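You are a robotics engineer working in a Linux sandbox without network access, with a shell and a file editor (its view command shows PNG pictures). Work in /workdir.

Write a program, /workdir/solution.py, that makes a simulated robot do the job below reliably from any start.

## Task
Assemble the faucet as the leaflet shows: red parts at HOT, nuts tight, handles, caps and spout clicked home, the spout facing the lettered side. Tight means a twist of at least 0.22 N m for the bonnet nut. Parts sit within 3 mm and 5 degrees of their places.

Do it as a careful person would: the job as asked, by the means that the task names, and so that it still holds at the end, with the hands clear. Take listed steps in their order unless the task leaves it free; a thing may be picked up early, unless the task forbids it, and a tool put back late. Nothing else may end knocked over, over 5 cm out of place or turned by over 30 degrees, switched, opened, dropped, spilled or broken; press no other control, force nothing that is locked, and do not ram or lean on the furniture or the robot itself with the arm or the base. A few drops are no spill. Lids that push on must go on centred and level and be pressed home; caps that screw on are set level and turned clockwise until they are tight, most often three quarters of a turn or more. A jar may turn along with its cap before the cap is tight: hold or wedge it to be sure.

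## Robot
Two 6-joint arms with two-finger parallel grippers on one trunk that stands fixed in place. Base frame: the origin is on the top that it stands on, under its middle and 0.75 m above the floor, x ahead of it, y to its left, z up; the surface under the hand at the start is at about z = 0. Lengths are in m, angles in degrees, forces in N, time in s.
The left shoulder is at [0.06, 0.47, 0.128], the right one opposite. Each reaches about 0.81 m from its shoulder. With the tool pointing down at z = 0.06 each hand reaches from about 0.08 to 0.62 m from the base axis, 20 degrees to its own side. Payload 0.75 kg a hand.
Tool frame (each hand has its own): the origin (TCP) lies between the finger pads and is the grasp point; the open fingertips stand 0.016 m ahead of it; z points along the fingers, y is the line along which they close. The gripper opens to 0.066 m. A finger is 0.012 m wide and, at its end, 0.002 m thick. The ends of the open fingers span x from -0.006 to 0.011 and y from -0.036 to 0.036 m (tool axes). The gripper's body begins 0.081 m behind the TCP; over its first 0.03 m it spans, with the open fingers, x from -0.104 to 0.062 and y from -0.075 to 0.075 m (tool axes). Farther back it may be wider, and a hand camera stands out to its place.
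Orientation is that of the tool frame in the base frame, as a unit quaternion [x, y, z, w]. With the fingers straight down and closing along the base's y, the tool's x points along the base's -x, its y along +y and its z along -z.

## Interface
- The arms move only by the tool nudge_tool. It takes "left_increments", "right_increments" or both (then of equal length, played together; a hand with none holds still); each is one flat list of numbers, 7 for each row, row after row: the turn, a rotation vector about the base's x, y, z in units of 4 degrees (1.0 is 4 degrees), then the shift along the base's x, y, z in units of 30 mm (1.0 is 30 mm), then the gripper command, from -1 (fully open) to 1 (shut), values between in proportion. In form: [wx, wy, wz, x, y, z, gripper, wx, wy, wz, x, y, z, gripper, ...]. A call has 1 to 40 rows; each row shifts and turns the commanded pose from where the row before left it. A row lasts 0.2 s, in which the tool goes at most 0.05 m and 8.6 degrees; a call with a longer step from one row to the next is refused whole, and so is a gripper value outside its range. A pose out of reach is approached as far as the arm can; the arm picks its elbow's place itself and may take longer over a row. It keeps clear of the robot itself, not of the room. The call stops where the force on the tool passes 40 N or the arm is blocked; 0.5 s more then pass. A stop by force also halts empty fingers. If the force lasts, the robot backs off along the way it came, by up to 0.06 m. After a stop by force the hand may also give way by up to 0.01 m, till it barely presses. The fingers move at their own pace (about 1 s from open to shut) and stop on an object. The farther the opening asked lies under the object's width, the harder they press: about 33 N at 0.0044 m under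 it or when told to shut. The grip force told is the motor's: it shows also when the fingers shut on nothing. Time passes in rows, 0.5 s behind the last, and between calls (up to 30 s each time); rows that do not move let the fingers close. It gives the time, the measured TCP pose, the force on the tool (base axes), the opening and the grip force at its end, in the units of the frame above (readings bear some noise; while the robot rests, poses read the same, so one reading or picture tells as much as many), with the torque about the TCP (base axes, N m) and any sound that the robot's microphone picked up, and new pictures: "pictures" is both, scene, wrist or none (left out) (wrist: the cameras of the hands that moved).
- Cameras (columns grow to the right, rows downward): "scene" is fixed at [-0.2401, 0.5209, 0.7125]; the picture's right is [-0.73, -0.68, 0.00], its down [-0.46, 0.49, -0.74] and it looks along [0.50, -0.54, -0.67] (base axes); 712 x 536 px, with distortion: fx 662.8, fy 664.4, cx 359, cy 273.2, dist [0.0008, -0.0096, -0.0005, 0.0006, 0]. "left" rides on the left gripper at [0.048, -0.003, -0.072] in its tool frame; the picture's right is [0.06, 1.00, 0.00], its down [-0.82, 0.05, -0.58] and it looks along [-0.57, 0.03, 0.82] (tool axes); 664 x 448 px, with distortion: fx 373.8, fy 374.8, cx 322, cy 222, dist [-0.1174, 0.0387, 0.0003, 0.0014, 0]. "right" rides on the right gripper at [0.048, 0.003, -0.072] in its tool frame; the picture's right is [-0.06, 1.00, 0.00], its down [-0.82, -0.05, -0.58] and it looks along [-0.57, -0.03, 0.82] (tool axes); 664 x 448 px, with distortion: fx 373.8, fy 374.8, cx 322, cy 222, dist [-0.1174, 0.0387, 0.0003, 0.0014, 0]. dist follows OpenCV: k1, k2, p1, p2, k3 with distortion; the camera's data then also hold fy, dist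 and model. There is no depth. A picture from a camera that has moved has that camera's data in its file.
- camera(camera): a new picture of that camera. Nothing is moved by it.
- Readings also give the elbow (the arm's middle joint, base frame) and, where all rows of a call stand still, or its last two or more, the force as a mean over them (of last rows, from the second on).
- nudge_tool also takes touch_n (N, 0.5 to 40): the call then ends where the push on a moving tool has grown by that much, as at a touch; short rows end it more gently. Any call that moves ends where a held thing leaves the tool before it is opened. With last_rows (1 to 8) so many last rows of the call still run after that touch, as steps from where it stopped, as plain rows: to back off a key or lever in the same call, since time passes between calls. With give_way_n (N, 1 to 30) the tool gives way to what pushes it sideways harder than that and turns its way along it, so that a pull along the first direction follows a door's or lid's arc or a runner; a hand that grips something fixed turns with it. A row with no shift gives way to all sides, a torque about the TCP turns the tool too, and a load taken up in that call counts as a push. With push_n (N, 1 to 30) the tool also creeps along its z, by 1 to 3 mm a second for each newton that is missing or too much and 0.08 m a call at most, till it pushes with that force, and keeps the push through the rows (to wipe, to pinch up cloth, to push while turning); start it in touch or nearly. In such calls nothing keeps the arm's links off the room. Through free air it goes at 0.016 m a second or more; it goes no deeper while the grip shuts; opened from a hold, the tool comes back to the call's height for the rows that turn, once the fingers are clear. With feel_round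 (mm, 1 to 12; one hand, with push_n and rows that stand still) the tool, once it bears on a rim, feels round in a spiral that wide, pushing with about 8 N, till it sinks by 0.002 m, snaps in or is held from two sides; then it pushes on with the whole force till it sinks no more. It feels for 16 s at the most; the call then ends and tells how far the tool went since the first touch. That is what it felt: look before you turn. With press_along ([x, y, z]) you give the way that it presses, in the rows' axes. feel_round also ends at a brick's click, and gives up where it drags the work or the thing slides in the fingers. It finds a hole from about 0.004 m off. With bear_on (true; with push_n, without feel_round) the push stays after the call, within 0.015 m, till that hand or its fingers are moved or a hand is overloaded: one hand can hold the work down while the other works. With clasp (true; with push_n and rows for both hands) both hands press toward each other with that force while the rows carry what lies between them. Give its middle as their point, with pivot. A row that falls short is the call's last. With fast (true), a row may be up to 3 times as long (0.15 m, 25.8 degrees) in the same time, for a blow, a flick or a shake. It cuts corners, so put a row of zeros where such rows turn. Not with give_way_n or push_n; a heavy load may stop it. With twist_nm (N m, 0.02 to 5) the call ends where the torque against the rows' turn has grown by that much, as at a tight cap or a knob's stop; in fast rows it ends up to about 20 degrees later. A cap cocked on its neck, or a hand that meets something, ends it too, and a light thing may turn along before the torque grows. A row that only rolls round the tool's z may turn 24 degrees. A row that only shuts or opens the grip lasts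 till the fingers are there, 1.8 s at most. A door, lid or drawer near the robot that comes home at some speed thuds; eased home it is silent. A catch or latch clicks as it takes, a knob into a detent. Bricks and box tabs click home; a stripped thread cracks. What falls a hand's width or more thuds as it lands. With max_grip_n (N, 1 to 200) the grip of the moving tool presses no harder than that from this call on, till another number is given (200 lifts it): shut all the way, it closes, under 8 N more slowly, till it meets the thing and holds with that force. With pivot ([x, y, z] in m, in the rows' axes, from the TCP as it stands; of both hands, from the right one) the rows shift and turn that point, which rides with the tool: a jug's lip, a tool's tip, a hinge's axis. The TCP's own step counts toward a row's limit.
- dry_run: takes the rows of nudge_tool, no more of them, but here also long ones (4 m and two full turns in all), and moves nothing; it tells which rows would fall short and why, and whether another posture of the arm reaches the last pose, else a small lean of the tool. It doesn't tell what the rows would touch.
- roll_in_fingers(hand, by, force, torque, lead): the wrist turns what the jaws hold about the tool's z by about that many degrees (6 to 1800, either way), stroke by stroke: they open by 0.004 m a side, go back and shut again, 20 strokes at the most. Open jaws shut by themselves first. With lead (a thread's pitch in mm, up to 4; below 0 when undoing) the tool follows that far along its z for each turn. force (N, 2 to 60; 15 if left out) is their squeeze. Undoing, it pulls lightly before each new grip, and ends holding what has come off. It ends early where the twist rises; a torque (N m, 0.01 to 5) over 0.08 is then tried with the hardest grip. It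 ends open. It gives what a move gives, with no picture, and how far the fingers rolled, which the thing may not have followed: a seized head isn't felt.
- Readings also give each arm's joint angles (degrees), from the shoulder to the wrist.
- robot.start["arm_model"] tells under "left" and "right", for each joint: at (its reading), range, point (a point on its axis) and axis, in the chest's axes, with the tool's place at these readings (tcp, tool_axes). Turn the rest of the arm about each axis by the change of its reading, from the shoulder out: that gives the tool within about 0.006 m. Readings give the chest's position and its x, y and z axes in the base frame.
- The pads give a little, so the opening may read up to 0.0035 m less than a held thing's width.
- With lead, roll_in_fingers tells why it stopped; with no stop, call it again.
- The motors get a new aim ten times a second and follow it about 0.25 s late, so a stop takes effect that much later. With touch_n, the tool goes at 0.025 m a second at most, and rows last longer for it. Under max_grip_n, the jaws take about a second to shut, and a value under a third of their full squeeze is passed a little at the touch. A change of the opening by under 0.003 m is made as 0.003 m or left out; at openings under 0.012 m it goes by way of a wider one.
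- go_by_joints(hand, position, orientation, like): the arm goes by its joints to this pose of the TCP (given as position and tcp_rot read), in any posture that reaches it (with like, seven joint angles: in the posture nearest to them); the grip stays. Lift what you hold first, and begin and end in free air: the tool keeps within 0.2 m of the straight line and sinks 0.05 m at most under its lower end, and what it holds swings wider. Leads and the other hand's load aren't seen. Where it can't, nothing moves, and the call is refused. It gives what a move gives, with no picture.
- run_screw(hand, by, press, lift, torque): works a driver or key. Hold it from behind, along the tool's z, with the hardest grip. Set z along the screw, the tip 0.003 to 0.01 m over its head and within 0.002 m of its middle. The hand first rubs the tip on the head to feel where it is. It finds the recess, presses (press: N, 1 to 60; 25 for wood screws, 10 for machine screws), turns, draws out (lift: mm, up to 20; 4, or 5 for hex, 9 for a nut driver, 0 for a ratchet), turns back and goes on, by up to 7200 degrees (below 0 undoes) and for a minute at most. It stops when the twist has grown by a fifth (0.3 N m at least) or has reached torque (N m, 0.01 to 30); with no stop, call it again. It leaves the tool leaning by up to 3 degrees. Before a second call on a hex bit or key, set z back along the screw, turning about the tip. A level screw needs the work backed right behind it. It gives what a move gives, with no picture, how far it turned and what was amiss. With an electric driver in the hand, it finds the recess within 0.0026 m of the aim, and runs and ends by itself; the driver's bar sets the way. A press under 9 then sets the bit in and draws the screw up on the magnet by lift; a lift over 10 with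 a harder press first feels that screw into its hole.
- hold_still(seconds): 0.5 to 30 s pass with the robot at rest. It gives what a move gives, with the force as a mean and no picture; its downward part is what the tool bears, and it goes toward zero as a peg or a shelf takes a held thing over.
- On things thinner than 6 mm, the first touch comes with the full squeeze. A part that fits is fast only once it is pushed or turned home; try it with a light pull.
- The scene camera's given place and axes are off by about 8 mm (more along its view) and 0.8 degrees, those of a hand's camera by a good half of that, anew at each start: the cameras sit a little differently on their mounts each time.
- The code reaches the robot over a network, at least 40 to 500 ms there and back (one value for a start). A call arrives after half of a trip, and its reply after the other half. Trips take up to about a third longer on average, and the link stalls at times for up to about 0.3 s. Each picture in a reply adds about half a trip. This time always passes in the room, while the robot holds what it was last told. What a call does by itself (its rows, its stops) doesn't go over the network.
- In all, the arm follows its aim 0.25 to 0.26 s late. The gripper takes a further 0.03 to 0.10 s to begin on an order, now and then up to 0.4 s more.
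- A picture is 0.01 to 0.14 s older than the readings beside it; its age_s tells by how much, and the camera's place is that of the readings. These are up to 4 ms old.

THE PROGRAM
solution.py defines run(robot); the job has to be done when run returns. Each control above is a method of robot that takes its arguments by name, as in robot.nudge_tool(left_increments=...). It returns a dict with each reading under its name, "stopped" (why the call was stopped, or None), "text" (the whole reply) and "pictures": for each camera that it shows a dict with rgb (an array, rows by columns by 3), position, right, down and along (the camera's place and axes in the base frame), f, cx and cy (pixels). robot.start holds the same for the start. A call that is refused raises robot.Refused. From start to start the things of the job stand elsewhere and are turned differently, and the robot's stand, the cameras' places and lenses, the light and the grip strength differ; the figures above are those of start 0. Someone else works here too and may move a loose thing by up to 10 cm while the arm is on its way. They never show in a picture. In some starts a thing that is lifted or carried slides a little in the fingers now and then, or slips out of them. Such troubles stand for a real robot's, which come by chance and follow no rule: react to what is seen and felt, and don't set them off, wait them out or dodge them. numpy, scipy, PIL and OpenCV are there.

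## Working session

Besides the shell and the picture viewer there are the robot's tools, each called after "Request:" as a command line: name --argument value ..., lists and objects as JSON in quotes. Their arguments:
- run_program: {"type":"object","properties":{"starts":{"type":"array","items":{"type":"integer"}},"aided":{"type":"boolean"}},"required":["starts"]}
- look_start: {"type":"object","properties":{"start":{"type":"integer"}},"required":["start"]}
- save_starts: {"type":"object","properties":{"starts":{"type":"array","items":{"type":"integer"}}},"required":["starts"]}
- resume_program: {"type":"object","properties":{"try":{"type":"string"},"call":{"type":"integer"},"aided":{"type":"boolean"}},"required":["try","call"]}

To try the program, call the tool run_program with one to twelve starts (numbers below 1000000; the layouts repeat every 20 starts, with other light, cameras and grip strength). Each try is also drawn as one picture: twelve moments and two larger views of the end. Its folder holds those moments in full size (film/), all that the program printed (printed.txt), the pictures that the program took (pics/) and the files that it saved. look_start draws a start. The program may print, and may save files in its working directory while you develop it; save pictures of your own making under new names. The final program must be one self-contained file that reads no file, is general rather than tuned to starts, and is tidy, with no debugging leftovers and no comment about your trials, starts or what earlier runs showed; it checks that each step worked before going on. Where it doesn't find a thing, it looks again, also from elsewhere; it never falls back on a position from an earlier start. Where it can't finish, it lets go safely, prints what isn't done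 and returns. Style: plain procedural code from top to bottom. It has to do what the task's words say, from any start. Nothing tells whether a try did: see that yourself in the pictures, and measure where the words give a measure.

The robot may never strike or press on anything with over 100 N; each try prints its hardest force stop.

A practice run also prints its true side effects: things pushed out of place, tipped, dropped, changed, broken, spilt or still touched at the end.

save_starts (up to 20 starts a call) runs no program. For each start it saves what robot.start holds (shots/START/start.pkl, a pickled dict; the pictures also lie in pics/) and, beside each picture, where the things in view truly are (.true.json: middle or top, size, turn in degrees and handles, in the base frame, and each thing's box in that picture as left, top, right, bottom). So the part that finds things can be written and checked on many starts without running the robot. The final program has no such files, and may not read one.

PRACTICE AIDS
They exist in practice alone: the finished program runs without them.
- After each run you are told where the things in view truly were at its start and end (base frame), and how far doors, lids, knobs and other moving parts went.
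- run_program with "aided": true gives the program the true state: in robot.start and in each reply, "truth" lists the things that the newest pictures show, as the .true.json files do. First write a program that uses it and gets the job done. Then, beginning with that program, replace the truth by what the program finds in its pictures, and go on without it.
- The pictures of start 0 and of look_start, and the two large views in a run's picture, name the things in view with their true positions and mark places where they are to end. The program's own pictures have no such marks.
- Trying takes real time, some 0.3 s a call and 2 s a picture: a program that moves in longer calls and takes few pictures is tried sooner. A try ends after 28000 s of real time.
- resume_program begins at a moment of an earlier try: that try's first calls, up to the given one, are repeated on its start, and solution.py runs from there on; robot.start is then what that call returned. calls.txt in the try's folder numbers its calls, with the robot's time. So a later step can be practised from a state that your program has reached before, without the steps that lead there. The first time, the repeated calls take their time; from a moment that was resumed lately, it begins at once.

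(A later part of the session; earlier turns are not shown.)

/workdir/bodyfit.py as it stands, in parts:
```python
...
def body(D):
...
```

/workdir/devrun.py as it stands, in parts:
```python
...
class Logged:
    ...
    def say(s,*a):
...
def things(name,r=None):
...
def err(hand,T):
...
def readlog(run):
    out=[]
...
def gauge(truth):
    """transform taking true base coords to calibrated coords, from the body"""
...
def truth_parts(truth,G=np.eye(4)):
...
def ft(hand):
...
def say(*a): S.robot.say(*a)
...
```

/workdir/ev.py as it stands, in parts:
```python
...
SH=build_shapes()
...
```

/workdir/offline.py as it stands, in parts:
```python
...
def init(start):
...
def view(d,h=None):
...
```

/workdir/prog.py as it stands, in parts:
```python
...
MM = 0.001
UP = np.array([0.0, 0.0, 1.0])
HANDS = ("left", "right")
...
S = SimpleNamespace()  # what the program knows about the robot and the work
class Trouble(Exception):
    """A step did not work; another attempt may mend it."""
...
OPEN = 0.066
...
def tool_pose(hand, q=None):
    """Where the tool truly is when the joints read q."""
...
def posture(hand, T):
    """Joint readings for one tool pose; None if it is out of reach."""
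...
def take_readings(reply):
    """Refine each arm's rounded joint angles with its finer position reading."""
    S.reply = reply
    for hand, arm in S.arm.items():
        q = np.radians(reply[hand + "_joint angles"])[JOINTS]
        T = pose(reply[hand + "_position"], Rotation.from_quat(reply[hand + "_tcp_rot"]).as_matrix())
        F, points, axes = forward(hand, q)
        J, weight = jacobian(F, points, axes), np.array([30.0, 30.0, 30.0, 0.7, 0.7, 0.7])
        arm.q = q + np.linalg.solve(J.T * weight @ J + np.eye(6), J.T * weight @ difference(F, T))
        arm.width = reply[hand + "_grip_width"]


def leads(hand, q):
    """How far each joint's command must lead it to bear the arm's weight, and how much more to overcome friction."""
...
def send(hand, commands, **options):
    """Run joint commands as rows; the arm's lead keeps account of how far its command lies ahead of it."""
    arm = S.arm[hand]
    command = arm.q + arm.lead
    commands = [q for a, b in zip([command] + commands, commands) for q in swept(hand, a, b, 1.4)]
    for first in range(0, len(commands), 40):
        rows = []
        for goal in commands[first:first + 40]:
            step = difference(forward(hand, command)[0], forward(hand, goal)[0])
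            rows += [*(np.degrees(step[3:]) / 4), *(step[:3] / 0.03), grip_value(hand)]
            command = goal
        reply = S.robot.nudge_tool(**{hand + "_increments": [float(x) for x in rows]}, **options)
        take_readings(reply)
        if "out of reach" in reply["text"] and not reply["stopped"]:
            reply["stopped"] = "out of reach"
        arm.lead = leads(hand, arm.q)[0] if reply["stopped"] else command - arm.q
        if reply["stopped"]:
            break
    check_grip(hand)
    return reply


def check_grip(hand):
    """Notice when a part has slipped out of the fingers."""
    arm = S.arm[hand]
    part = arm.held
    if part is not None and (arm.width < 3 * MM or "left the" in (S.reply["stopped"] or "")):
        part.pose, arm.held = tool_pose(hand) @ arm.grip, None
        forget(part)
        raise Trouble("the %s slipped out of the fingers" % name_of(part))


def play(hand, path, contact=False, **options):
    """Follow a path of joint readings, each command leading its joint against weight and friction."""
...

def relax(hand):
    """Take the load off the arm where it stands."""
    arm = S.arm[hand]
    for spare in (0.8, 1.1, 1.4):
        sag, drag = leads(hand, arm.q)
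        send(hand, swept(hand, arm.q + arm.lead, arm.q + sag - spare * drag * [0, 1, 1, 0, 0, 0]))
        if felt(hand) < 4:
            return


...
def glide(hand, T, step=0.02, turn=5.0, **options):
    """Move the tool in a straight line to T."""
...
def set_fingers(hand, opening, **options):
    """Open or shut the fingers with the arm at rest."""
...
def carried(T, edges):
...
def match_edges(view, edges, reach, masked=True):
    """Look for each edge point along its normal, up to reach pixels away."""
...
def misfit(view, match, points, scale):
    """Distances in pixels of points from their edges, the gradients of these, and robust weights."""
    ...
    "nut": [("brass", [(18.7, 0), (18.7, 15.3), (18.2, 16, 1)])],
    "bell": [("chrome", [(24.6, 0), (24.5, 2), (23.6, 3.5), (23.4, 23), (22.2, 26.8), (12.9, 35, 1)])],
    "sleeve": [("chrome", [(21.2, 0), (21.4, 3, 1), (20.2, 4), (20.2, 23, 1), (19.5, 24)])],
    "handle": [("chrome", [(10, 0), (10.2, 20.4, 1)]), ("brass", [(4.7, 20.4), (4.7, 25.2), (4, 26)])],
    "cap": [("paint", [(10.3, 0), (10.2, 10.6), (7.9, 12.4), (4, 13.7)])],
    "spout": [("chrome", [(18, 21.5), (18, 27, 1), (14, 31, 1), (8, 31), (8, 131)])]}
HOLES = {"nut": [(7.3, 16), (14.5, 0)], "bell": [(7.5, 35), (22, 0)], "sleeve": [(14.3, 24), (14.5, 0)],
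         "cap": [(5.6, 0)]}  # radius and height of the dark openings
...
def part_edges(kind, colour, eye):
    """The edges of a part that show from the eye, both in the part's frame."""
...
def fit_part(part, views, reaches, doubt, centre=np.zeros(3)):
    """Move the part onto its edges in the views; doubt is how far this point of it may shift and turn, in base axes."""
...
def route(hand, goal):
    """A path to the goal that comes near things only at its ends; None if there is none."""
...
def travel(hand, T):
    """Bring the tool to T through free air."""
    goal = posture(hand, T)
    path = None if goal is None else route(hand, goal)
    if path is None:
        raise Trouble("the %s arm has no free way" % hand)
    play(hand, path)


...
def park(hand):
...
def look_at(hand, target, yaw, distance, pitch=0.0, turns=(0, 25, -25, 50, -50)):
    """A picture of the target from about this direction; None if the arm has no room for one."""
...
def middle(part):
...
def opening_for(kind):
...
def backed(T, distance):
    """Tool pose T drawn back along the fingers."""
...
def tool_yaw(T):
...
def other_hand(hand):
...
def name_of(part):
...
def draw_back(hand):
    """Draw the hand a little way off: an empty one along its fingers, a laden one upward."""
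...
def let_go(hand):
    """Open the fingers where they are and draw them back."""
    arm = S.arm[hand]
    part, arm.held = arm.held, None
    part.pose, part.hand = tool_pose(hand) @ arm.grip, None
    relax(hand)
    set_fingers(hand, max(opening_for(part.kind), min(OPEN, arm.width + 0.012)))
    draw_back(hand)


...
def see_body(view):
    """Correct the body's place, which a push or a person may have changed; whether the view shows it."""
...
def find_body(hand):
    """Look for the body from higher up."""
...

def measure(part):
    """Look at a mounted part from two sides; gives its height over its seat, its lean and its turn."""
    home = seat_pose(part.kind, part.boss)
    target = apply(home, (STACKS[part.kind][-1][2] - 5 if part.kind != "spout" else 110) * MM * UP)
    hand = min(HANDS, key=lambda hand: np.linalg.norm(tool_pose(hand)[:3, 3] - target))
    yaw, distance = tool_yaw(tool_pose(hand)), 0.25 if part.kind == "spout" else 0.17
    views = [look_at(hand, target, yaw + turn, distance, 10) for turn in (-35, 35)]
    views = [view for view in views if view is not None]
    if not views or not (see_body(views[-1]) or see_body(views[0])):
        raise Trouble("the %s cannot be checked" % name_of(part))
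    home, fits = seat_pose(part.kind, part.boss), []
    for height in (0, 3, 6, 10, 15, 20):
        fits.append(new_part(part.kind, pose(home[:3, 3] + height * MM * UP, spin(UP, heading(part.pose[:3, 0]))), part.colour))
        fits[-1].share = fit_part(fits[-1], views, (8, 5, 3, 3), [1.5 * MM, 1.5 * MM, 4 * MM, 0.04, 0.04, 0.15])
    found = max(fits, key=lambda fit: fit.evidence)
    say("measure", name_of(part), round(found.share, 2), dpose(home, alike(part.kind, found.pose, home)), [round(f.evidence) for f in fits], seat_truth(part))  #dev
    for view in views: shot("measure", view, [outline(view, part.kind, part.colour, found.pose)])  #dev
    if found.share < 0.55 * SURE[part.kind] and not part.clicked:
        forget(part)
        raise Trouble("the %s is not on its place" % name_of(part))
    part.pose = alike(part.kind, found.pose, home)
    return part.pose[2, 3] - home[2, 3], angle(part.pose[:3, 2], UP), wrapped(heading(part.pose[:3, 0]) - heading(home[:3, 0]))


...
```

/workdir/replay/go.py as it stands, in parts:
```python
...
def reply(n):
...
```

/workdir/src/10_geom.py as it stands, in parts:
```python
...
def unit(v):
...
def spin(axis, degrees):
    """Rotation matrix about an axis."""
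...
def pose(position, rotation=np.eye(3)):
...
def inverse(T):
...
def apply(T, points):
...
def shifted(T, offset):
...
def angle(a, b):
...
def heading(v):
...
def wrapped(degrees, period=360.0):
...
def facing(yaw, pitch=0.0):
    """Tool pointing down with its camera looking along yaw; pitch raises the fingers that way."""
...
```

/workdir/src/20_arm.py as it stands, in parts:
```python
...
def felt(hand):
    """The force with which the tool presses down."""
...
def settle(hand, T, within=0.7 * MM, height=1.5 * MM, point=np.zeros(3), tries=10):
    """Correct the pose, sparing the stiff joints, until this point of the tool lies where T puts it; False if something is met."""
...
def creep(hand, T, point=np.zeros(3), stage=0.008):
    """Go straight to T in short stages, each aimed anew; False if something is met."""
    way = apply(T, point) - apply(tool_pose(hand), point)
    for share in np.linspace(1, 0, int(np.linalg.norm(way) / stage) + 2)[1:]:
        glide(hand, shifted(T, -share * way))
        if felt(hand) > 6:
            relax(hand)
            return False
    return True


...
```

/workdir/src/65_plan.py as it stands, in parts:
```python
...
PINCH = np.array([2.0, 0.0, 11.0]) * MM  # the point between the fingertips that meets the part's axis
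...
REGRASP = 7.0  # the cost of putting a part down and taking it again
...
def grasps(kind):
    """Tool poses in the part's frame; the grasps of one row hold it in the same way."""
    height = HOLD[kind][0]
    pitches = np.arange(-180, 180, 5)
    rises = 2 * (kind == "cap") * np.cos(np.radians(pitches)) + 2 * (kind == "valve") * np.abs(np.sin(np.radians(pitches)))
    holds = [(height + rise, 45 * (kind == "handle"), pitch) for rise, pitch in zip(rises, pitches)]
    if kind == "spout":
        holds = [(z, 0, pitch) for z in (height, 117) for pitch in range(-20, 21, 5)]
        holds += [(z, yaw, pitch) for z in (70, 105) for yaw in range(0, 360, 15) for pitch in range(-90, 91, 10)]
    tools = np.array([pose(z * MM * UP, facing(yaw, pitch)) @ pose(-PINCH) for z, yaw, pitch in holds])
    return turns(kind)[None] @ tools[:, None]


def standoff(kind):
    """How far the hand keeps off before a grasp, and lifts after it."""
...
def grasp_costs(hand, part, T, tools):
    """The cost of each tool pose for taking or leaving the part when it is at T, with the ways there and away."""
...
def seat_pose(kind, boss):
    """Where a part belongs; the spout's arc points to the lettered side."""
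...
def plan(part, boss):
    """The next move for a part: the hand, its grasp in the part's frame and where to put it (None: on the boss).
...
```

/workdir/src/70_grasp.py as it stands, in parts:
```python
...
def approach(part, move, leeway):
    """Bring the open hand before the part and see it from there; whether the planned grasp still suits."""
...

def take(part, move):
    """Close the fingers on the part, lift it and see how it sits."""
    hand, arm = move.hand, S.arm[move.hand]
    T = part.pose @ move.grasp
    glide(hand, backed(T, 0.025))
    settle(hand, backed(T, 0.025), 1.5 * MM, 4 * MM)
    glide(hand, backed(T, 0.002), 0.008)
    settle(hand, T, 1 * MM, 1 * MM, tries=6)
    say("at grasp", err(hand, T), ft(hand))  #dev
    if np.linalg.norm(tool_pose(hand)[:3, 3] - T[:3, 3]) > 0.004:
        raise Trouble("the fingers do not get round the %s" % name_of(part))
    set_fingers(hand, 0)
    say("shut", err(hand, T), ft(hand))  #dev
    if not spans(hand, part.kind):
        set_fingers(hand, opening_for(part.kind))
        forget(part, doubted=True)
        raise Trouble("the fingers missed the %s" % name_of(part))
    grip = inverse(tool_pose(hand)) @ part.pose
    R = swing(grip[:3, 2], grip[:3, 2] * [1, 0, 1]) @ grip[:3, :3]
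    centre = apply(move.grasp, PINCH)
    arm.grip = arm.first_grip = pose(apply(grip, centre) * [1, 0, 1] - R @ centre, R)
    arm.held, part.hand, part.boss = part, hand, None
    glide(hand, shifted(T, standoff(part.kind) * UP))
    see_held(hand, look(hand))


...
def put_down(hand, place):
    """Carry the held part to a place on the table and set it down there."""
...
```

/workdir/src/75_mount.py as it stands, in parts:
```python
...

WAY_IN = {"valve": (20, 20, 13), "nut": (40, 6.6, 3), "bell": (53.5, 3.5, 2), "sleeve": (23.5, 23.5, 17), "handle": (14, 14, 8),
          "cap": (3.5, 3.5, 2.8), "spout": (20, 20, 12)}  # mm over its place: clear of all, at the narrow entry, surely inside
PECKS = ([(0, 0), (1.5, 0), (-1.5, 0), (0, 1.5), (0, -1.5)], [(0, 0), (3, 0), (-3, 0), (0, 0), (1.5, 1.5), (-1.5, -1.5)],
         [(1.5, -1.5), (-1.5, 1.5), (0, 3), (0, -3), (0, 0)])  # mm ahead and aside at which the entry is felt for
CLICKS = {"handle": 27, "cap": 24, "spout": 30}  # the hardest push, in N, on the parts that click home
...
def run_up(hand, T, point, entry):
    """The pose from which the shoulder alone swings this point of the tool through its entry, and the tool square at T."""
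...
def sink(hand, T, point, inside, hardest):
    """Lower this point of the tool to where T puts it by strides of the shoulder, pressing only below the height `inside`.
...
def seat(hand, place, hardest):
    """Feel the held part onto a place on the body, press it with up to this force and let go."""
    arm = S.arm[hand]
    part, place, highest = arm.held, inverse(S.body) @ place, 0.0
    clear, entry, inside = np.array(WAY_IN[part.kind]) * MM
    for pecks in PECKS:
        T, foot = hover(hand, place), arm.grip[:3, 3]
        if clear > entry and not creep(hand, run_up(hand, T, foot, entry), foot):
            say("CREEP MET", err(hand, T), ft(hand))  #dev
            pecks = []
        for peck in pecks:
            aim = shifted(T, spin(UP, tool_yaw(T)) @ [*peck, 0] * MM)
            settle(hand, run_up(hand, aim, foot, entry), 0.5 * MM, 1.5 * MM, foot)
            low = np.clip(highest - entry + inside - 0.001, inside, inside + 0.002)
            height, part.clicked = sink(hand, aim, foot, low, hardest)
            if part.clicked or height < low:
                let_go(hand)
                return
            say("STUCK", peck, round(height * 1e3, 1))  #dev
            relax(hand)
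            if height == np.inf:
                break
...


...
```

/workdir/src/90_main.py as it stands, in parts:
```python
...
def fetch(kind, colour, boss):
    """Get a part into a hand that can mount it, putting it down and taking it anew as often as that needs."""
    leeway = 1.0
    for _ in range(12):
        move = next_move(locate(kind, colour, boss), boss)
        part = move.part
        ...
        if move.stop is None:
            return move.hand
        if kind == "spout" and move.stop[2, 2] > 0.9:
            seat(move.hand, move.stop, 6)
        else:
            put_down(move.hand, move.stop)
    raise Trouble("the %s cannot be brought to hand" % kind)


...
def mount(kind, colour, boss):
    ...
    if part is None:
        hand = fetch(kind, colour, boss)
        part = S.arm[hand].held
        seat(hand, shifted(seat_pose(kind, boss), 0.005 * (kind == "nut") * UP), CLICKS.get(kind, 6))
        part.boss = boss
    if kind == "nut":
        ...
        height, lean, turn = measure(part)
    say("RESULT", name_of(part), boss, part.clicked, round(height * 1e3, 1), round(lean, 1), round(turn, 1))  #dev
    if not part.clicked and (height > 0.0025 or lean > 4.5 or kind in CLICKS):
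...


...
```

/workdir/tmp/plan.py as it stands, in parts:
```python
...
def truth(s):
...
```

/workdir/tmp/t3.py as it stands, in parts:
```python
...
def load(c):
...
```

```bash
cd /workdir && cat > tmp/heldset.py <<'E'
import re,glob,os
from ev import *
def nums(s): return np.array([float(x) for x in re.findall(r'-?\d+\.?\d*(?:e-?\d+)?',s)])
def heldset(kinds,R=('027','029')):
    for d in sorted(sum([glob.glob(f'runs/{r}_*') for r in R],[])):
        start=pickle.load(open(d+'/rec/0000.pkl','rb')); init(start); S.shapes=SH; L={r['n']:r for r in readlog(d[5:])}
        for ln in open(d+'/dev.txt'):
            m=re.match(r'\[(\d+) t\d+\] (.*)',ln)
            if not m: continue
            n,t=int(m[1]),m[2].strip()
            if t.startswith('PLAN'):
                w=t.split(); kind=w[2] if w[1] in('red','blue') else w[1]; col=w[1] if w[1] in('red','blue') else None; hand='left' if ' left ' in t else 'right'
            elif t.startswith('held') and kind in kinds and 'TRUTH' in t:
                r=pickle.load(open(f'{d}/rec/{n:04d}.pkl','rb')); v=view(r,hand); T=r['truth']
                if not things('faucet body',T): continue
                c=[q for q in truth_parts(T,gauge(T)) if (q.kind,q.colour)==(kind,col)]
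                q=min(c,key=lambda q:np.linalg.norm(q.centre-v.tool[:3,3]))
                if q.truth['tilt']>3 or np.linalg.norm(q.centre-v.tool[:3,3])>.08: continue
                R_=spin(UP,heading(q.pose[:3,0])); q.pose=pose(q.centre-UP*q.truth['size'][2]/2,R_); v.run=d[5:]
                yield v,q
E
cat > tmp/t.py <<'E'
import sys; sys.path.insert(0,'tmp')
from heldset import *
import collections
K=os.environ['K'].split(); res=collections.defaultdict(list); sizes={}
for v,q in heldset(K):
    sizes[q.kind]=q.truth['size']
    T0=q.pose.copy(); fit_part(q,[v],(8,5,3,3),[2*MM,2*MM,.03*MM,.01,.01,.05],MIDDLE[q.kind]*MM*UP)
    eye=apply(inverse(q.pose),v.camera[:3,3]); E=part_edges(q.kind,q.colour,eye)
    for e in E:
        m=match_edges(v,carried(q.pose,e[None]),4)
        if not len(m.points): continue
        r,d,w=misfit(v,m,m.points,1); mm=-r[0]*np.linalg.norm(m.points[0]-v.camera[:3,3])/374*1e3
        p=e[:3]/MM; rad=np.hypot(*p[:2])
        if q.kind=='handle' and rad>10.5:
            a=max(abs(p[0]),abs(p[1])); key=('knob',int(a//3*3))
        else:
            near=unit(eye[:2])@unit(p[:2]); key=(round(rad,1) if abs(e[5])<.5 else 'flank%d'%round(rad),round(p[2],1) if abs(e[5])<.5 else '','near' if near>.6 else 'far' if near<-.6 else 'side')
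        res[(q.kind,)+key].append((mm,m.weight[0]))
print(sizes)
for k in sorted(res,key=str):
    a=np.array(res[k]); a=a[a[:,1]>.6][:,0]
    if len(a)>15: print(*k,len(a),np.percentile(a,[25,50,75]).round(2))
E
K="handle bell sleeve cap" python3 - < tmp/t.py
```

```text
{'sleeve': [0.042, 0.042, 0.024], 'bell': [0.049, 0.049, 0.035], 'handle': [0.056, 0.056, 0.026], 'cap': [0.021, 0.021, 0.014]}
bell flank14  far 30 [0.   0.08 0.3 ]
bell flank14  side 31 [-0.03  0.28  0.4 ]
bell flank16  far 30 [-0.1   0.08  0.32]
bell flank16  side 32 [0.06 0.31 0.52]
bell flank19  far 30 [-0.28 -0.1   0.3 ]
bell flank19  side 31 [-0.02  0.35  0.6 ]
bell flank21  far 30 [-0.43 -0.21  0.39]
bell flank21  side 31 [-0.1   0.16  0.56]
bell flank23  side 21 [-0.57 -0.33  0.13]
bell flank24  side 103 [-0.06  0.12  0.41]
bell flank25  side 51 [0.14 0.27 0.46]
bell 12.9 35.0 far 328 [-0.16  0.03  0.19]
bell 12.9 35.0 near 329 [-0.16  0.    0.17]
bell 12.9 35.0 side 419 [-0.13  0.1   0.35]
bell 22.2 26.8 far 111 [-0.28  0.11  0.42]
bell 22.2 26.8 side 250 [0.03 0.24 0.45]
bell 24.5 2.0 side 106 [-0.17  0.25  0.47]
bell 24.6 0.0 near 503 [-0.04  0.04  0.16]
bell 24.6 0.0 side 154 [0.03 0.16 0.32]
bell 7.5 35.0 far 169 [0.12 0.35 0.55]
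bell 7.5 35.0 near 116 [-0.23 -0.07  0.03]
bell 7.5 35.0 side 237 [-0.06  0.1   0.26]
cap 10.2 10.6 far 178 [0.04 0.11 0.21]
cap 10.2 10.6 side 38 [-0.08  0.01  0.14]
cap 10.3 0.0 near 219 [0.01 0.05 0.08]
cap 10.3 0.0 side 83 [-0.08  0.02  0.08]
handle flank10  near 54 [-0.06  0.09  0.26]
handle flank10  side 103 [-0.23  0.01  0.21]
handle flank5  side 34 [-0.84 -0.56 -0.16]
handle knob 12 131 [-0.36 -0.11  0.1 ]
handle knob 15 165 [-0.34 -0.09  0.18]
handle knob 18 322 [-0.22  0.03  0.32]
handle knob 21 162 [-0.22  0.07  0.33]
handle knob 24 313 [-0.24 -0.04  0.14]
handle knob 27 467 [-0.35 -0.1   0.11]
handle knob 9 273 [-0.14  0.14  0.4 ]
handle 10.0 0.0 near 87 [0.19 0.77 0.94]
handle 10.0 16.3 near 30 [-0.07  0.36  0.56]
handle 10.1 16.0 near 80 [-0.19 -0.07  0.1 ]
handle 10.1 16.0 side 35 [-0.17 -0.08  0.23]
handle 10.2 20.4 far 208 [-0.19  0.03  0.25]
handle 10.2 20.4 near 227 [-0.08  0.11  0.27]
handle 10.2 20.4 side 39 [-0.32 -0.02  0.12]
handle 4.0 26.0 far 43 [-0.18 -0.06  0.19]
handle 4.7 20.4 near 107 [-0.51 -0.33 -0.02]
handle 4.7 20.4 side 21 [-0.71 -0.38  0.01]
handle 4.7 25.2 far 82 [-0.13  0.08  0.29]
handle 4.7 25.2 side 110 [-0.57 -0.12  0.12]
sleeve flank20  side 25 [-0.23 -0.01  0.07]
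sleeve flank21  side 16 [-0.06  0.07  0.54]
sleeve 14.3 24.0 far 44 [0.03 0.29 0.5 ]
sleeve 14.3 24.0 near 16 [-0.27 -0.05  0.16]
sleeve 14.3 24.0 side 56 [-0.53 -0.06  0.16]
sleeve 19.5 24.0 far 106 [-0.34  0.05  0.32]
sleeve 19.5 24.0 side 37 [-0.19  0.02  0.24]
sleeve 20.2 23.0 near 108 [-0.15 -0.01  0.09]
sleeve 21.2 0.0 near 115 [-0.34  0.15  0.34]
sleeve 21.2 0.0 side 25 [-0.05  0.19  0.4 ]
sleeve 21.4 3.0 near 108 [-0.11 -0.01  0.17]
sleeve 21.4 3.0 side 70 [-0.04  0.12  0.36]
```

```bash
cd /workdir && grep -l "events.pkl" tmp/*.py *.py; ls replay; cat $(grep -l "events.pkl" tmp/*.py | head -1); cat tmp/hb.py
```

```text
ev.py
026_start22
026_start24
026_start26
026_start27
026_start28
026_start29
026_start30
026_start31
026_start34
026_start35
026_start36
026_start38
go.py
old
out.txt
from ev import *
import sys,os
def cand(hand,view,first):
    arm=S.arm[hand]; kind,colour=arm.held.kind,arm.held.colour
    frame=pose(PINCH,swing(UP,-view.tool[2,:3]*[1,0,1]))
    inner=SimpleNamespace(**vars(view)); inner.camera=inverse(frame)@camera_mount(hand)
    start=inverse(frame)@first; centre=inverse(start)[:3,3]
    firm=new_part(kind,start,colour); firm.share=fit_part(firm,[inner],(12,8,5,3,3),[2*MM,.3*MM,.7*MM,.02,.03,.05],centre)
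    poses=[pose([0,0,z],spin([0,1,0],t))@start for z in(-.003,0,.003,.006,.009) for t in(-36,-24,-12,-6,0,6,12,24,36)]
    fits=[firm]
    for _,T in scan([inner],lambda eye:part_edges(kind,colour,eye),poses,np.outer(np.arange(-2,3),[1.2*MM,0,0]),4)[:4]:
        f=new_part(kind,T,colour); f.share=fit_part(f,[inner],(12,8,5,3,3),[1.2*MM,.3*MM,3*MM,.02,.15,.1],centre); fits.append(f)
    out=[]
    for f in fits:
        d=difference(start@pose(centre),f.pose@pose(centre)); out.append(dict(grip=frame@f.pose,ev=f.evidence,share=f.share,tried=f.tried,d=np.r_[d[:3]*1e3,np.degrees(d[3:])]))
    return out
res=[]
for run in os.environ['L'].split():
    last=None
    for e in events(run,'see_held'):
        (hand,_),(v,)=enter(e); arm=S.arm[hand]; p=arm.held
        new=last is None or not np.allclose(last,p.pose); last=p.pose
        if new: first=arm.first_grip.copy(); k=0
        k+=1
        q=true_of(p,centre_of(p.kind,v.tool@first))
        if q is None: continue
        C=cand(hand,v,first)
        try: see_held(hand,v)
        except Trouble: pass
        def score(G):
            T=v.tool@G; return np.r_[(v.tool[:3,:3].T@(centre_of(p.kind,T)-q.centre))*1e3,angle(T[:3,2],UP)-q.truth['tilt']]
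        for c in C: c['err']=score(c['grip'])
        res.append(dict(run=run,n=e['n'],kind=p.kind,k=k,C=C,old=score(arm.grip),first=score(first)))
pickle.dump(res,open(os.environ['O'],'wb'))
```

```bash
cd /workdir && cat replay/go.py; tail -5 replay/out.txt
```

```text
import sys,os,pickle,copy
run=sys.argv[1]; os.makedirs(f'/workdir/replay/{run}',exist_ok=True); os.chdir(f'/workdir/replay/{run}')
sys.path.insert(0,'/workdir/replay/old'); import prog as P
sys.path.append('/workdir'); import devrun as D
from prog import *; run=sys.argv[1]
class Refused(Exception): pass
L=D.readlog(run)
def reply(n):
    d=dict(L[n]); f=f'/workdir/runs/{run}/rec/{n:04d}.pkl'
    d['pictures']=pickle.load(open(f,'rb'))['pictures'] if os.path.exists(f) else {}
    return d
class Fake:
    Refused=Refused
    def __init__(s): s.start=reply(0); s.n=0; s.truth=s.start.get('truth'); s.last=s.start
    def say(s,*a): pass
    def __getattr__(s,name):
        def call(**kw):
            s.n+=1; d=reply(s.n)
            k=[k for k in kw if 'increments' in k]
            if d['call']!=name or (k and (len(kw[k[0]])!=len(d['kw'].get(k[0],[])) or np.abs(np.array(kw[k[0]])-d['kw'][k[0]]).max()>0.02)): raise SystemExit(f'{run} diverged at {s.n}')
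            if d.get('truth'): s.truth=d['truth']
            s.last=d; return d
        return call
P.shot=lambda *a:None; P.checkpoint=lambda *a:None; P.where=lambda:''
out=[]
mk=P.make_view
def make_view(h,p):
    v=mk(h,p); v.n=S.robot.n; return v
P.make_view=make_view
def hook(name):
    f=getattr(P,name)
    def g(*a):
        st=copy.deepcopy({k:v for k,v in vars(S).items() if k not in('robot','reply','calibration','shapes')}|{'args':[x if not hasattr(x,'lab') and not (isinstance(x,list) and x and hasattr(x[0],'lab')) else None for x in a]})
        vs=[v for x in a for v in (x if isinstance(x,list) else [x]) if hasattr(v,'lab')]
        out.append(dict(name=name,n=S.robot.n,state=st,views=[(v.n,v.hand,v.q,v.width) for v in vs],truth=S.robot.truth))
        return f(*a)
    setattr(P,name,g)
for n in('see_held','refit','find_parts'): hook(n)
try: P.run(Fake())
finally: pickle.dump(out,open('events.pkl','wb')); print(run,len(out),S.robot.n,len(L),flush=True)
Stopped, because no spout is found within reach. Not done: spout (middle).
026_start35 77 1450 1451
026_start38 95 1555 1556
Stopped, because no spout is found within reach. Not done: spout (middle).
026_start36 74 1314 1315
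```

```bash
cd /workdir && cp prog.py replay/old/prog.py && (for r in 47 59 46; do python3 - 029_start$r < replay/go.py; done > replay/out1.txt 2>&1 &) ; (for r in 43 50 31; do python3 - 029_start$r < replay/go.py; done > replay/out2.txt 2>&1 &) ; python3 - <<'E'
def sub(p,a,b,n=1):
    s=open(p).read(); assert s.count(a)>=1,(p,a); open(p,'w').write(s.replace(a,b) if n==0 else s.replace(a,b,n))
# shapes
sub('src/45_parts.py','[(24.6, 0), (24.5, 2), (23.6, 3.5), (23.4, 23), (22.2, 26.8), (12.9, 35, 1)]','[(24.75, 0), (24.75, 2), (23.75, 3.5), (23.55, 23), (22.45, 26.8), (13.05, 35, 1)]')
sub('src/45_parts.py','"bell": [(7.5, 35), (22, 0)]','"bell": [(7.6, 35), (22, 0)]')
sub('src/45_parts.py','[(21.2, 0), (21.4, 3, 1),','[(21.4, 0), (21.5, 3, 1),')
sub('src/45_parts.py','[("chrome", [(10, 0), (10.2, 20.4, 1)]), ("brass", [(4.7, 20.4), (4.7, 25.2), (4, 26)])]','[("chrome", [(10.6, 0), (10, 6), (10.2, 20.4, 1)]), ("brass", [(4.3, 20.4), (4.55, 25.2), (4, 26)])]')
# pop
sub('src/20_arm.py','''    S.reply = reply
''','''    S.reply = reply
''')
sub('src/20_arm.py','''        arm.lead = leads(hand, arm.q)[0] if reply["stopped"] else command - arm.q
''','''        arm.lead = leads(hand, arm.q)[0] if reply["stopped"] else command - arm.q
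        if "pop" in str(reply.get("heard")):
            note_pop(hand)
''')
sub('src/20_arm.py','''def check_grip(hand):''','''def note_pop(hand):
    """A pop means that the clicked part nearest to the fingers has come out again."""
    clicked = [part for part in S.parts if part.clicked]
    if clicked:
        part = min(clicked, key=lambda part: (part.hand != hand, np.linalg.norm(middle(part) - tool_pose(hand)[:3, 3])))
        part.clicked = part.done = False


def check_grip(hand):''')
sub('src/20_arm.py','''def relax(hand):
    """Take the load off the arm where it stands."""
    arm = S.arm[hand]
    for spare in (0.8, 1.1, 1.4):''','''def relax(hand, spares=(0.8, 1.1, 1.4)):
    """Take the load off the arm where it stands, backing off by these shares of its friction."""
    arm = S.arm[hand]
    for spare in spares:''')
sub('src/70_grasp.py','''    part, arm.held = arm.held, None
    part.pose, part.hand = tool_pose(hand) @ arm.grip, None
    relax(hand)
    set_fingers(hand, max(opening_for(part.kind), min(OPEN, arm.width + 0.012)))
    draw_back(hand)''','''    part, arm.held = arm.held, None
    part.pose = tool_pose(hand) @ arm.grip
    relax(hand, [0.0 if part.clicked else 0.6])
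    set_fingers(hand, max(opening_for(part.kind), min(OPEN, arm.width + 0.012)))
    part.hand = None
    draw_back(hand)''')
# travel
sub('src/50_paths.py','''    """Bring the tool to T through free air."""
    goal = posture(hand, T)
    path = None if goal is None else route(hand, goal)
    if path is None:
        raise Trouble("the %s arm has no free way" % hand)
    play(hand, path)
''','''    """Bring the tool to T through free air; an empty hand may come the last bit along its fingers."""
    for back in (0.0, 0.04, 0.02) if S.arm[hand].held is None else (0.0,):
        goal = posture(hand, backed(T, back))
        path = None if goal is None else route(hand, goal)
        if path is not None:
            play(hand, path)
            if back:
                glide(hand, T)
            return
    raise Trouble("the %s arm has no free way" % hand)
''')
# measure
sub('src/75_mount.py','''    hand = min(HANDS, key=lambda hand: np.linalg.norm(tool_pose(hand)[:3, 3] - target))
    yaw, distance = tool_yaw(tool_pose(hand)), 0.25 if part.kind == "spout" else 0.17
    views = [look_at(hand, target, yaw + turn, distance, 10) for turn in (-35, 35)]
    views = [view for view in views if view is not None]
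    if not views or not (see_body(views[-1]) or see_body(views[0])):
        raise Trouble("the %s cannot be checked" % name_of(part))
''','''    views = side_views(target, 0.25 if part.kind == "spout" else 0.17)
''')
sub('src/75_mount.py','''def measure(part):''','''def side_views(target, distance):
    """Pictures of a place on the body from two sides, by the hand that is there if it can."""
    near = min(HANDS, key=lambda hand: np.linalg.norm(tool_pose(hand)[:3, 3] - target))
    stands = [(hand, heading(target - S.arm[hand].points[1])) for hand in (near, other_hand(near))]
    for hand, yaw in [(near, tool_yaw(tool_pose(near)))] + stands:
        park(other_hand(hand))
        views = [view for view in (look_at(hand, target, yaw + turn, distance, 10) for turn in (-35, 35)) if view is not None]
        if any(see_body(view) for view in views[::-1]):
            return views
    find_body(hand)
    raise Trouble("the faucet cannot be seen from near by")


def measure(part):''')
E
grep -n "mask\|def backed" src/*.py | head -3
```

```text
src/30_see.py:108:def match_edges(view, edges, reach, masked=True):
src/30_see.py:113:    seen = in_sight(view, pixels) if masked else inside
src/30_see.py:131:    good = (merit[i, k] > 0) & (b > 1.2) & (in_sight(view, found) | (not masked))
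```

```bash
cd /workdir && python3 - <<'E'
def sub(p,a,b,n=1):
    s=open(p).read(); assert s.count(a)>=1,(p,a); open(p,'w').write(s.replace(a,b) if n==0 else s.replace(a,b,n))
sub('src/20_arm.py','''        glide(hand, shifted(T, -share * way))
        if felt(hand) > 6:
            relax(hand)
            return False
    return True
''','''        glide(hand, shifted(T, -share * way))
        if felt(hand) > 6 or not settle(hand, shifted(T, -share * way), 1.0 * MM, 4 * MM, point, 2):
            relax(hand)
            return False
    return True
''')
s=open('src/75_mount.py').read()
a=s.index('        if clear > entry and not creep'); b=s.index('            if part.clicked or height < low')
s=s[:a]+'''        for ahead, aside in pecks:
            aim = shifted(T, spin(UP, tool_yaw(T)) @ [ahead - OVERSHOOT[part.kind], aside, 0] * MM)
            height = (apply(tool_pose(hand), foot) - apply(T, foot))[2]
            low = np.clip(highest - entry + inside - 0.001, inside, inside + 0.002)
            if height > entry + 0.016:
                settle(hand, shifted(aim, height * UP), 0.7 * MM, 3 * MM, foot)
                if not creep(hand, run_up(hand, aim, foot, entry), foot):
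                    say("CREEP MET", (ahead, aside), err(hand, T), ft(hand))  #dev
                    glide(hand, shifted(tool_pose(hand), 0.006 * UP))
                    continue
            settle(hand, run_up(hand, aim, foot, entry), 0.5 * MM, 1.5 * MM, foot)
            height, part.clicked = sink(hand, aim, foot, low + 0.001 * (part.kind in CLICKS), hardest)
'''+s[b:]
s=s.replace('say("STUCK", peck,','say("STUCK", (ahead, aside),')
s=s.replace('''PECKS = ([(0, 0), (1.5, 0), (-1.5, 0), (0, 1.5), (0, -1.5)], [(0, 0), (3, 0), (-3, 0), (0, 0), (1.5, 1.5), (-1.5, -1.5)],''','''OVERSHOOT = {"valve": 0.7, "nut": 0.4, "bell": 1.0, "sleeve": 1.3, "handle": -0.2, "cap": 0.6, "spout": 0.0}  # mm a held part lies beyond its outline's fit
PECKS = ([(0, 0), (-1.5, 0), (1.5, 0), (0, 1.5), (0, -1.5)], [(0, 0), (3, 0), (-3, 0), (0, 0), (1.5, 1.5), (-1.5, -1.5)],''')
s=s.replace('"bell": (53.5, 3.5, 2)','"bell": (53.5, 4.5, 2.4)')
s+='''def swivel(part):
    """Turn the spout in its boss towards the lettered side, as far as one grasp allows, and press it home."""
    tools = grasps("spout")[:, 0]
    turn = wrapped(heading(S.body[:3, 0]) + 180 - heading(part.pose[:3, 0]))
    yaws = np.linspace(0, turn, int(abs(turn) / 15) + 2)
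    stages = [part.pose @ pose([0, 0, 0], spin(UP, yaw)) for yaw in yaws]
    costs = np.maximum.accumulate([[grasp_costs(hand, part, T, T @ tools) for hand in HANDS] for T in stages])
    costs = (costs + (np.abs(turn - yaws) / 5 + REGRASP * (yaws != turn))[:, None, None])[1:]
    if not np.isfinite(costs.min()):
        raise Trouble("no hand can turn the spout")
    stage, k, row = np.unravel_index(costs.argmin(), costs.shape)
    move = SimpleNamespace(hand=HANDS[k], grasp=tools[row])
    say("SWIVEL", move.hand, round(costs.min(), 1), round(turn), round(yaws[stage + 1]), apply(move.grasp, PINCH).round(3), round(angle(move.grasp[:3, 2], -UP)))  #dev
    approach(part, move, 1.0)
    hand, arm = move.hand, S.arm[move.hand]
    close_on(part, move)
    try:
        T, axis = tool_pose(hand), part.pose[:3, 3]
        turn = wrapped(heading(S.body[:3, 0]) + 180 - heading(part.pose[:3, 0]) - turn) + yaws[stage + 1]
        for yaw in np.linspace(0, turn, int(abs(turn) / 12) + 2)[1:]:
            goal = pose(axis, spin(UP, yaw)) @ pose(-axis) @ T
            glide(hand, goal, turn=3.0)
            say("   turned", round(yaw), err(hand, goal), ft(hand))  #dev
        settle(hand, goal, 2.5 * MM, 4 * MM, tries=3)
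        say("   settled", err(hand, goal), ft(hand))  #dev
        foot = apply(inverse(T), axis)
        part.pose = tool_pose(hand) @ inverse(T) @ part.pose
        if not part.clicked:
            part.clicked = sink(hand, shifted(tool_pose(hand), -0.006 * UP), foot, 0.012, CLICKS["spout"])[1]
    finally:
        relax(hand, [0.0])
        set_fingers(hand, opening_for("spout"))
    draw_back(hand)


'''
open('src/75_mount.py','w').write(s)

sub('src/70_grasp.py','''def take(part, move):
    """Close the fingers on the part, lift it and see how it sits."""
    hand, arm = move.hand, S.arm[move.hand]
    T = part.pose @ move.grasp
''','''def close_on(part, move):
    """Bring the fingers round the part and shut them on it."""
    hand, T = move.hand, part.pose @ move.grasp
''')
sub('src/70_grasp.py','''    grip = inverse(tool_pose(hand)) @ part.pose
''','''

def take(part, move):
    """Take hold of the part, lift it and see how it sits."""
    hand, arm = move.hand, S.arm[move.hand]
    close_on(part, move)
    grip = inverse(tool_pose(hand)) @ part.pose
''')
sub('src/70_grasp.py','''    glide(hand, shifted(T, standoff(part.kind) * UP))
    see_held''','''    glide(hand, shifted(part.pose @ move.grasp, standoff(part.kind) * UP))
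    see_held''')
sub('src/65_plan.py','''for z in (70, 105) for yaw in range(0, 360, 15) for pitch in range(-90, 91, 10)]
    tools = np.array([pose(z * MM * UP, facing(yaw, pitch)) @ pose(-PINCH) for z, yaw, pitch in holds])
''','''for z in (65, 85, 105) for yaw in range(0, 360, 15) for pitch in range(-90, 91, 10)]
    tools = np.array([pose(z * MM * UP, facing(yaw, pitch)) @ pose(-PINCH) for z, yaw, pitch in holds])
    if kind == "spout":  # its collar has to show in the hand's camera
        collars = np.array([apply(inverse(T @ S.arm["right"].mount), 0.03 * UP) for T in tools])
        tools = tools[np.abs(collars[:, 1]) < 0.56 * collars[:, 2]]
''')
sub('src/90_main.py','''    """Get a part into a hand that can mount it, putting it down and taking it anew as often as that needs."""''','''    """Get a part into a hand that can mount it, putting it down and taking it anew as often as that needs.

    Gives the hand and the place to seat it in; a spout may be seated askew, to be turned afterwards."""''')
sub('src/90_main.py','''            return move.hand
        if kind == "spout" and move.stop[2, 2] > 0.9:
            seat(move.hand, move.stop, 6)
        else:
            put_down(move.hand, move.stop)
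''','''            return move.hand, shifted(seat_pose(kind, boss), 0.005 * (kind == "nut") * UP)
        if kind == "spout" and move.stop[2, 2] > 0.9:
            return move.hand, move.stop
        put_down(move.hand, move.stop)
''')
sub('src/90_main.py','''        hand = fetch(kind, colour, boss)
        part = S.arm[hand].held
        seat(hand, shifted(seat_pose(kind, boss), 0.005 * (kind == "nut") * UP), CLICKS.get(kind, 6))
''','''        hand, place = fetch(kind, colour, boss)
        part = S.arm[hand].held
        seat(hand, place, CLICKS.get(kind, 6))
''')
sub('src/90_main.py','''    say("RESULT",''','''    for _ in range(5 * (kind == "spout")):
        if height < 0.012 and (abs(turn) > 3 or not part.clicked):
            swivel(part)
            height, lean, turn = measure(part)
    if kind == "spout" and part.clicked and abs(turn) > 4:
        raise Trouble("the spout does not face the lettered side")
    say("RESULT",''')
E
./build.sh; cat > tmp/t.py <<'E'
from ev import *
for run in ('029_start59','029_start46','029_start47','029_start43','029_start50','029_start31'):
    c=pickle.load(open(f'runs/{run}/ck_step11.pkl','rb')); vars(S).update(c['state']); S.shapes=SH; S.spoilt=[]
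    if run.endswith('59'):
        g=grasps('spout')[:,0]; import collections
        C=collections.defaultdict(set)
        for T in g: C[round(apply(T,PINCH)[2]*1e3)].add(round(np.degrees(np.arctan2(T[:3,2]@np.cross(T[:3,1],UP),-T[2,2]))))
        print(len(g),{k:(min(v),max(v)) for k,v in C.items()})
    p=[p for p in S.parts if p.kind=='spout'][0]; t0=time.time(); m=plan(p,'middle')
    print(run,m.hand,round(m.cost,1),'z',apply(m.grasp,PINCH)[2].round(3),'tilt',round(angle(m.grasp[:3,2],-UP)),'yaw',round(tool_yaw(m.grasp)),'stop',None if m.stop is None else round(wrapped(heading(m.stop[:3,0])-180)),round(time.time()-t0))
E
python3 - < tmp/t.py; cat replay/out?.txt
```

```text
1072 {125: (-20, 15), 117: (-20, 15), 65: (-90, 90), 85: (-90, 30), 105: (-90, 20)}
029_start59 right 28.3 z 0.065 tilt 40 yaw 90 stop 140 4
029_start46 right 25.9 z 0.085 tilt 30 yaw 15 stop -83 4
029_start47 right 24.8 z 0.065 tilt 30 yaw -75 stop None 5
029_start43 right 13.9 z 0.125 tilt 5 yaw 0 stop None 5
029_start50 right 14.2 z 0.125 tilt 5 yaw 0 stop None 7
029_start31 right 8.1 z 0.125 tilt 5 yaw 0 stop None 1
029_start47 60 1477 1478
029_start43 81 1270 1271
```

```bash
cd /workdir && ls && wc -l src/*.py && cat build.sh && cat solution.py && cat replay/out1.txt replay/out2.txt | tail -20
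```

```text
__pycache__
bak
bodyfit.py
build.sh
bundle.py
c.sh
dev.py
devrun.py
ev.py
fit1.py
fit2.py
fit3.py
fit4.py
fitshape.py
kin.py
last.sh
leadlib.py
m.sh
offline.py
pics
plot.py
prog.py
replay
runs
seg.sh
shots
solution.py
solution_dev.py
solution_drop.py
src
start0
stiff.py
sum.sh
tmp
tools_mosaic.py
vis.py
   101 src/10_geom.py
   281 src/20_arm.py
   144 src/30_see.py
   178 src/40_body.py
   129 src/45_parts.py
   195 src/50_paths.py
    40 src/55_calib.py
   268 src/60_find.py
   180 src/65_plan.py
   185 src/70_grasp.py
   278 src/75_mount.py
   256 src/90_main.py
  2235 total
#!/bin/bash
cd /workdir; cat src/[0-9]*.py > prog.py
if [ "$1" = final ]; then grep -v '#dev$' prog.py > solution.py; fi
import sys; sys.path.insert(0,'/workdir')
from devrun import *
def run(robot):
    guarded(P.run,Logged(robot))
029_start47 60 1477 1478
029_start43 81 1270 1271
```

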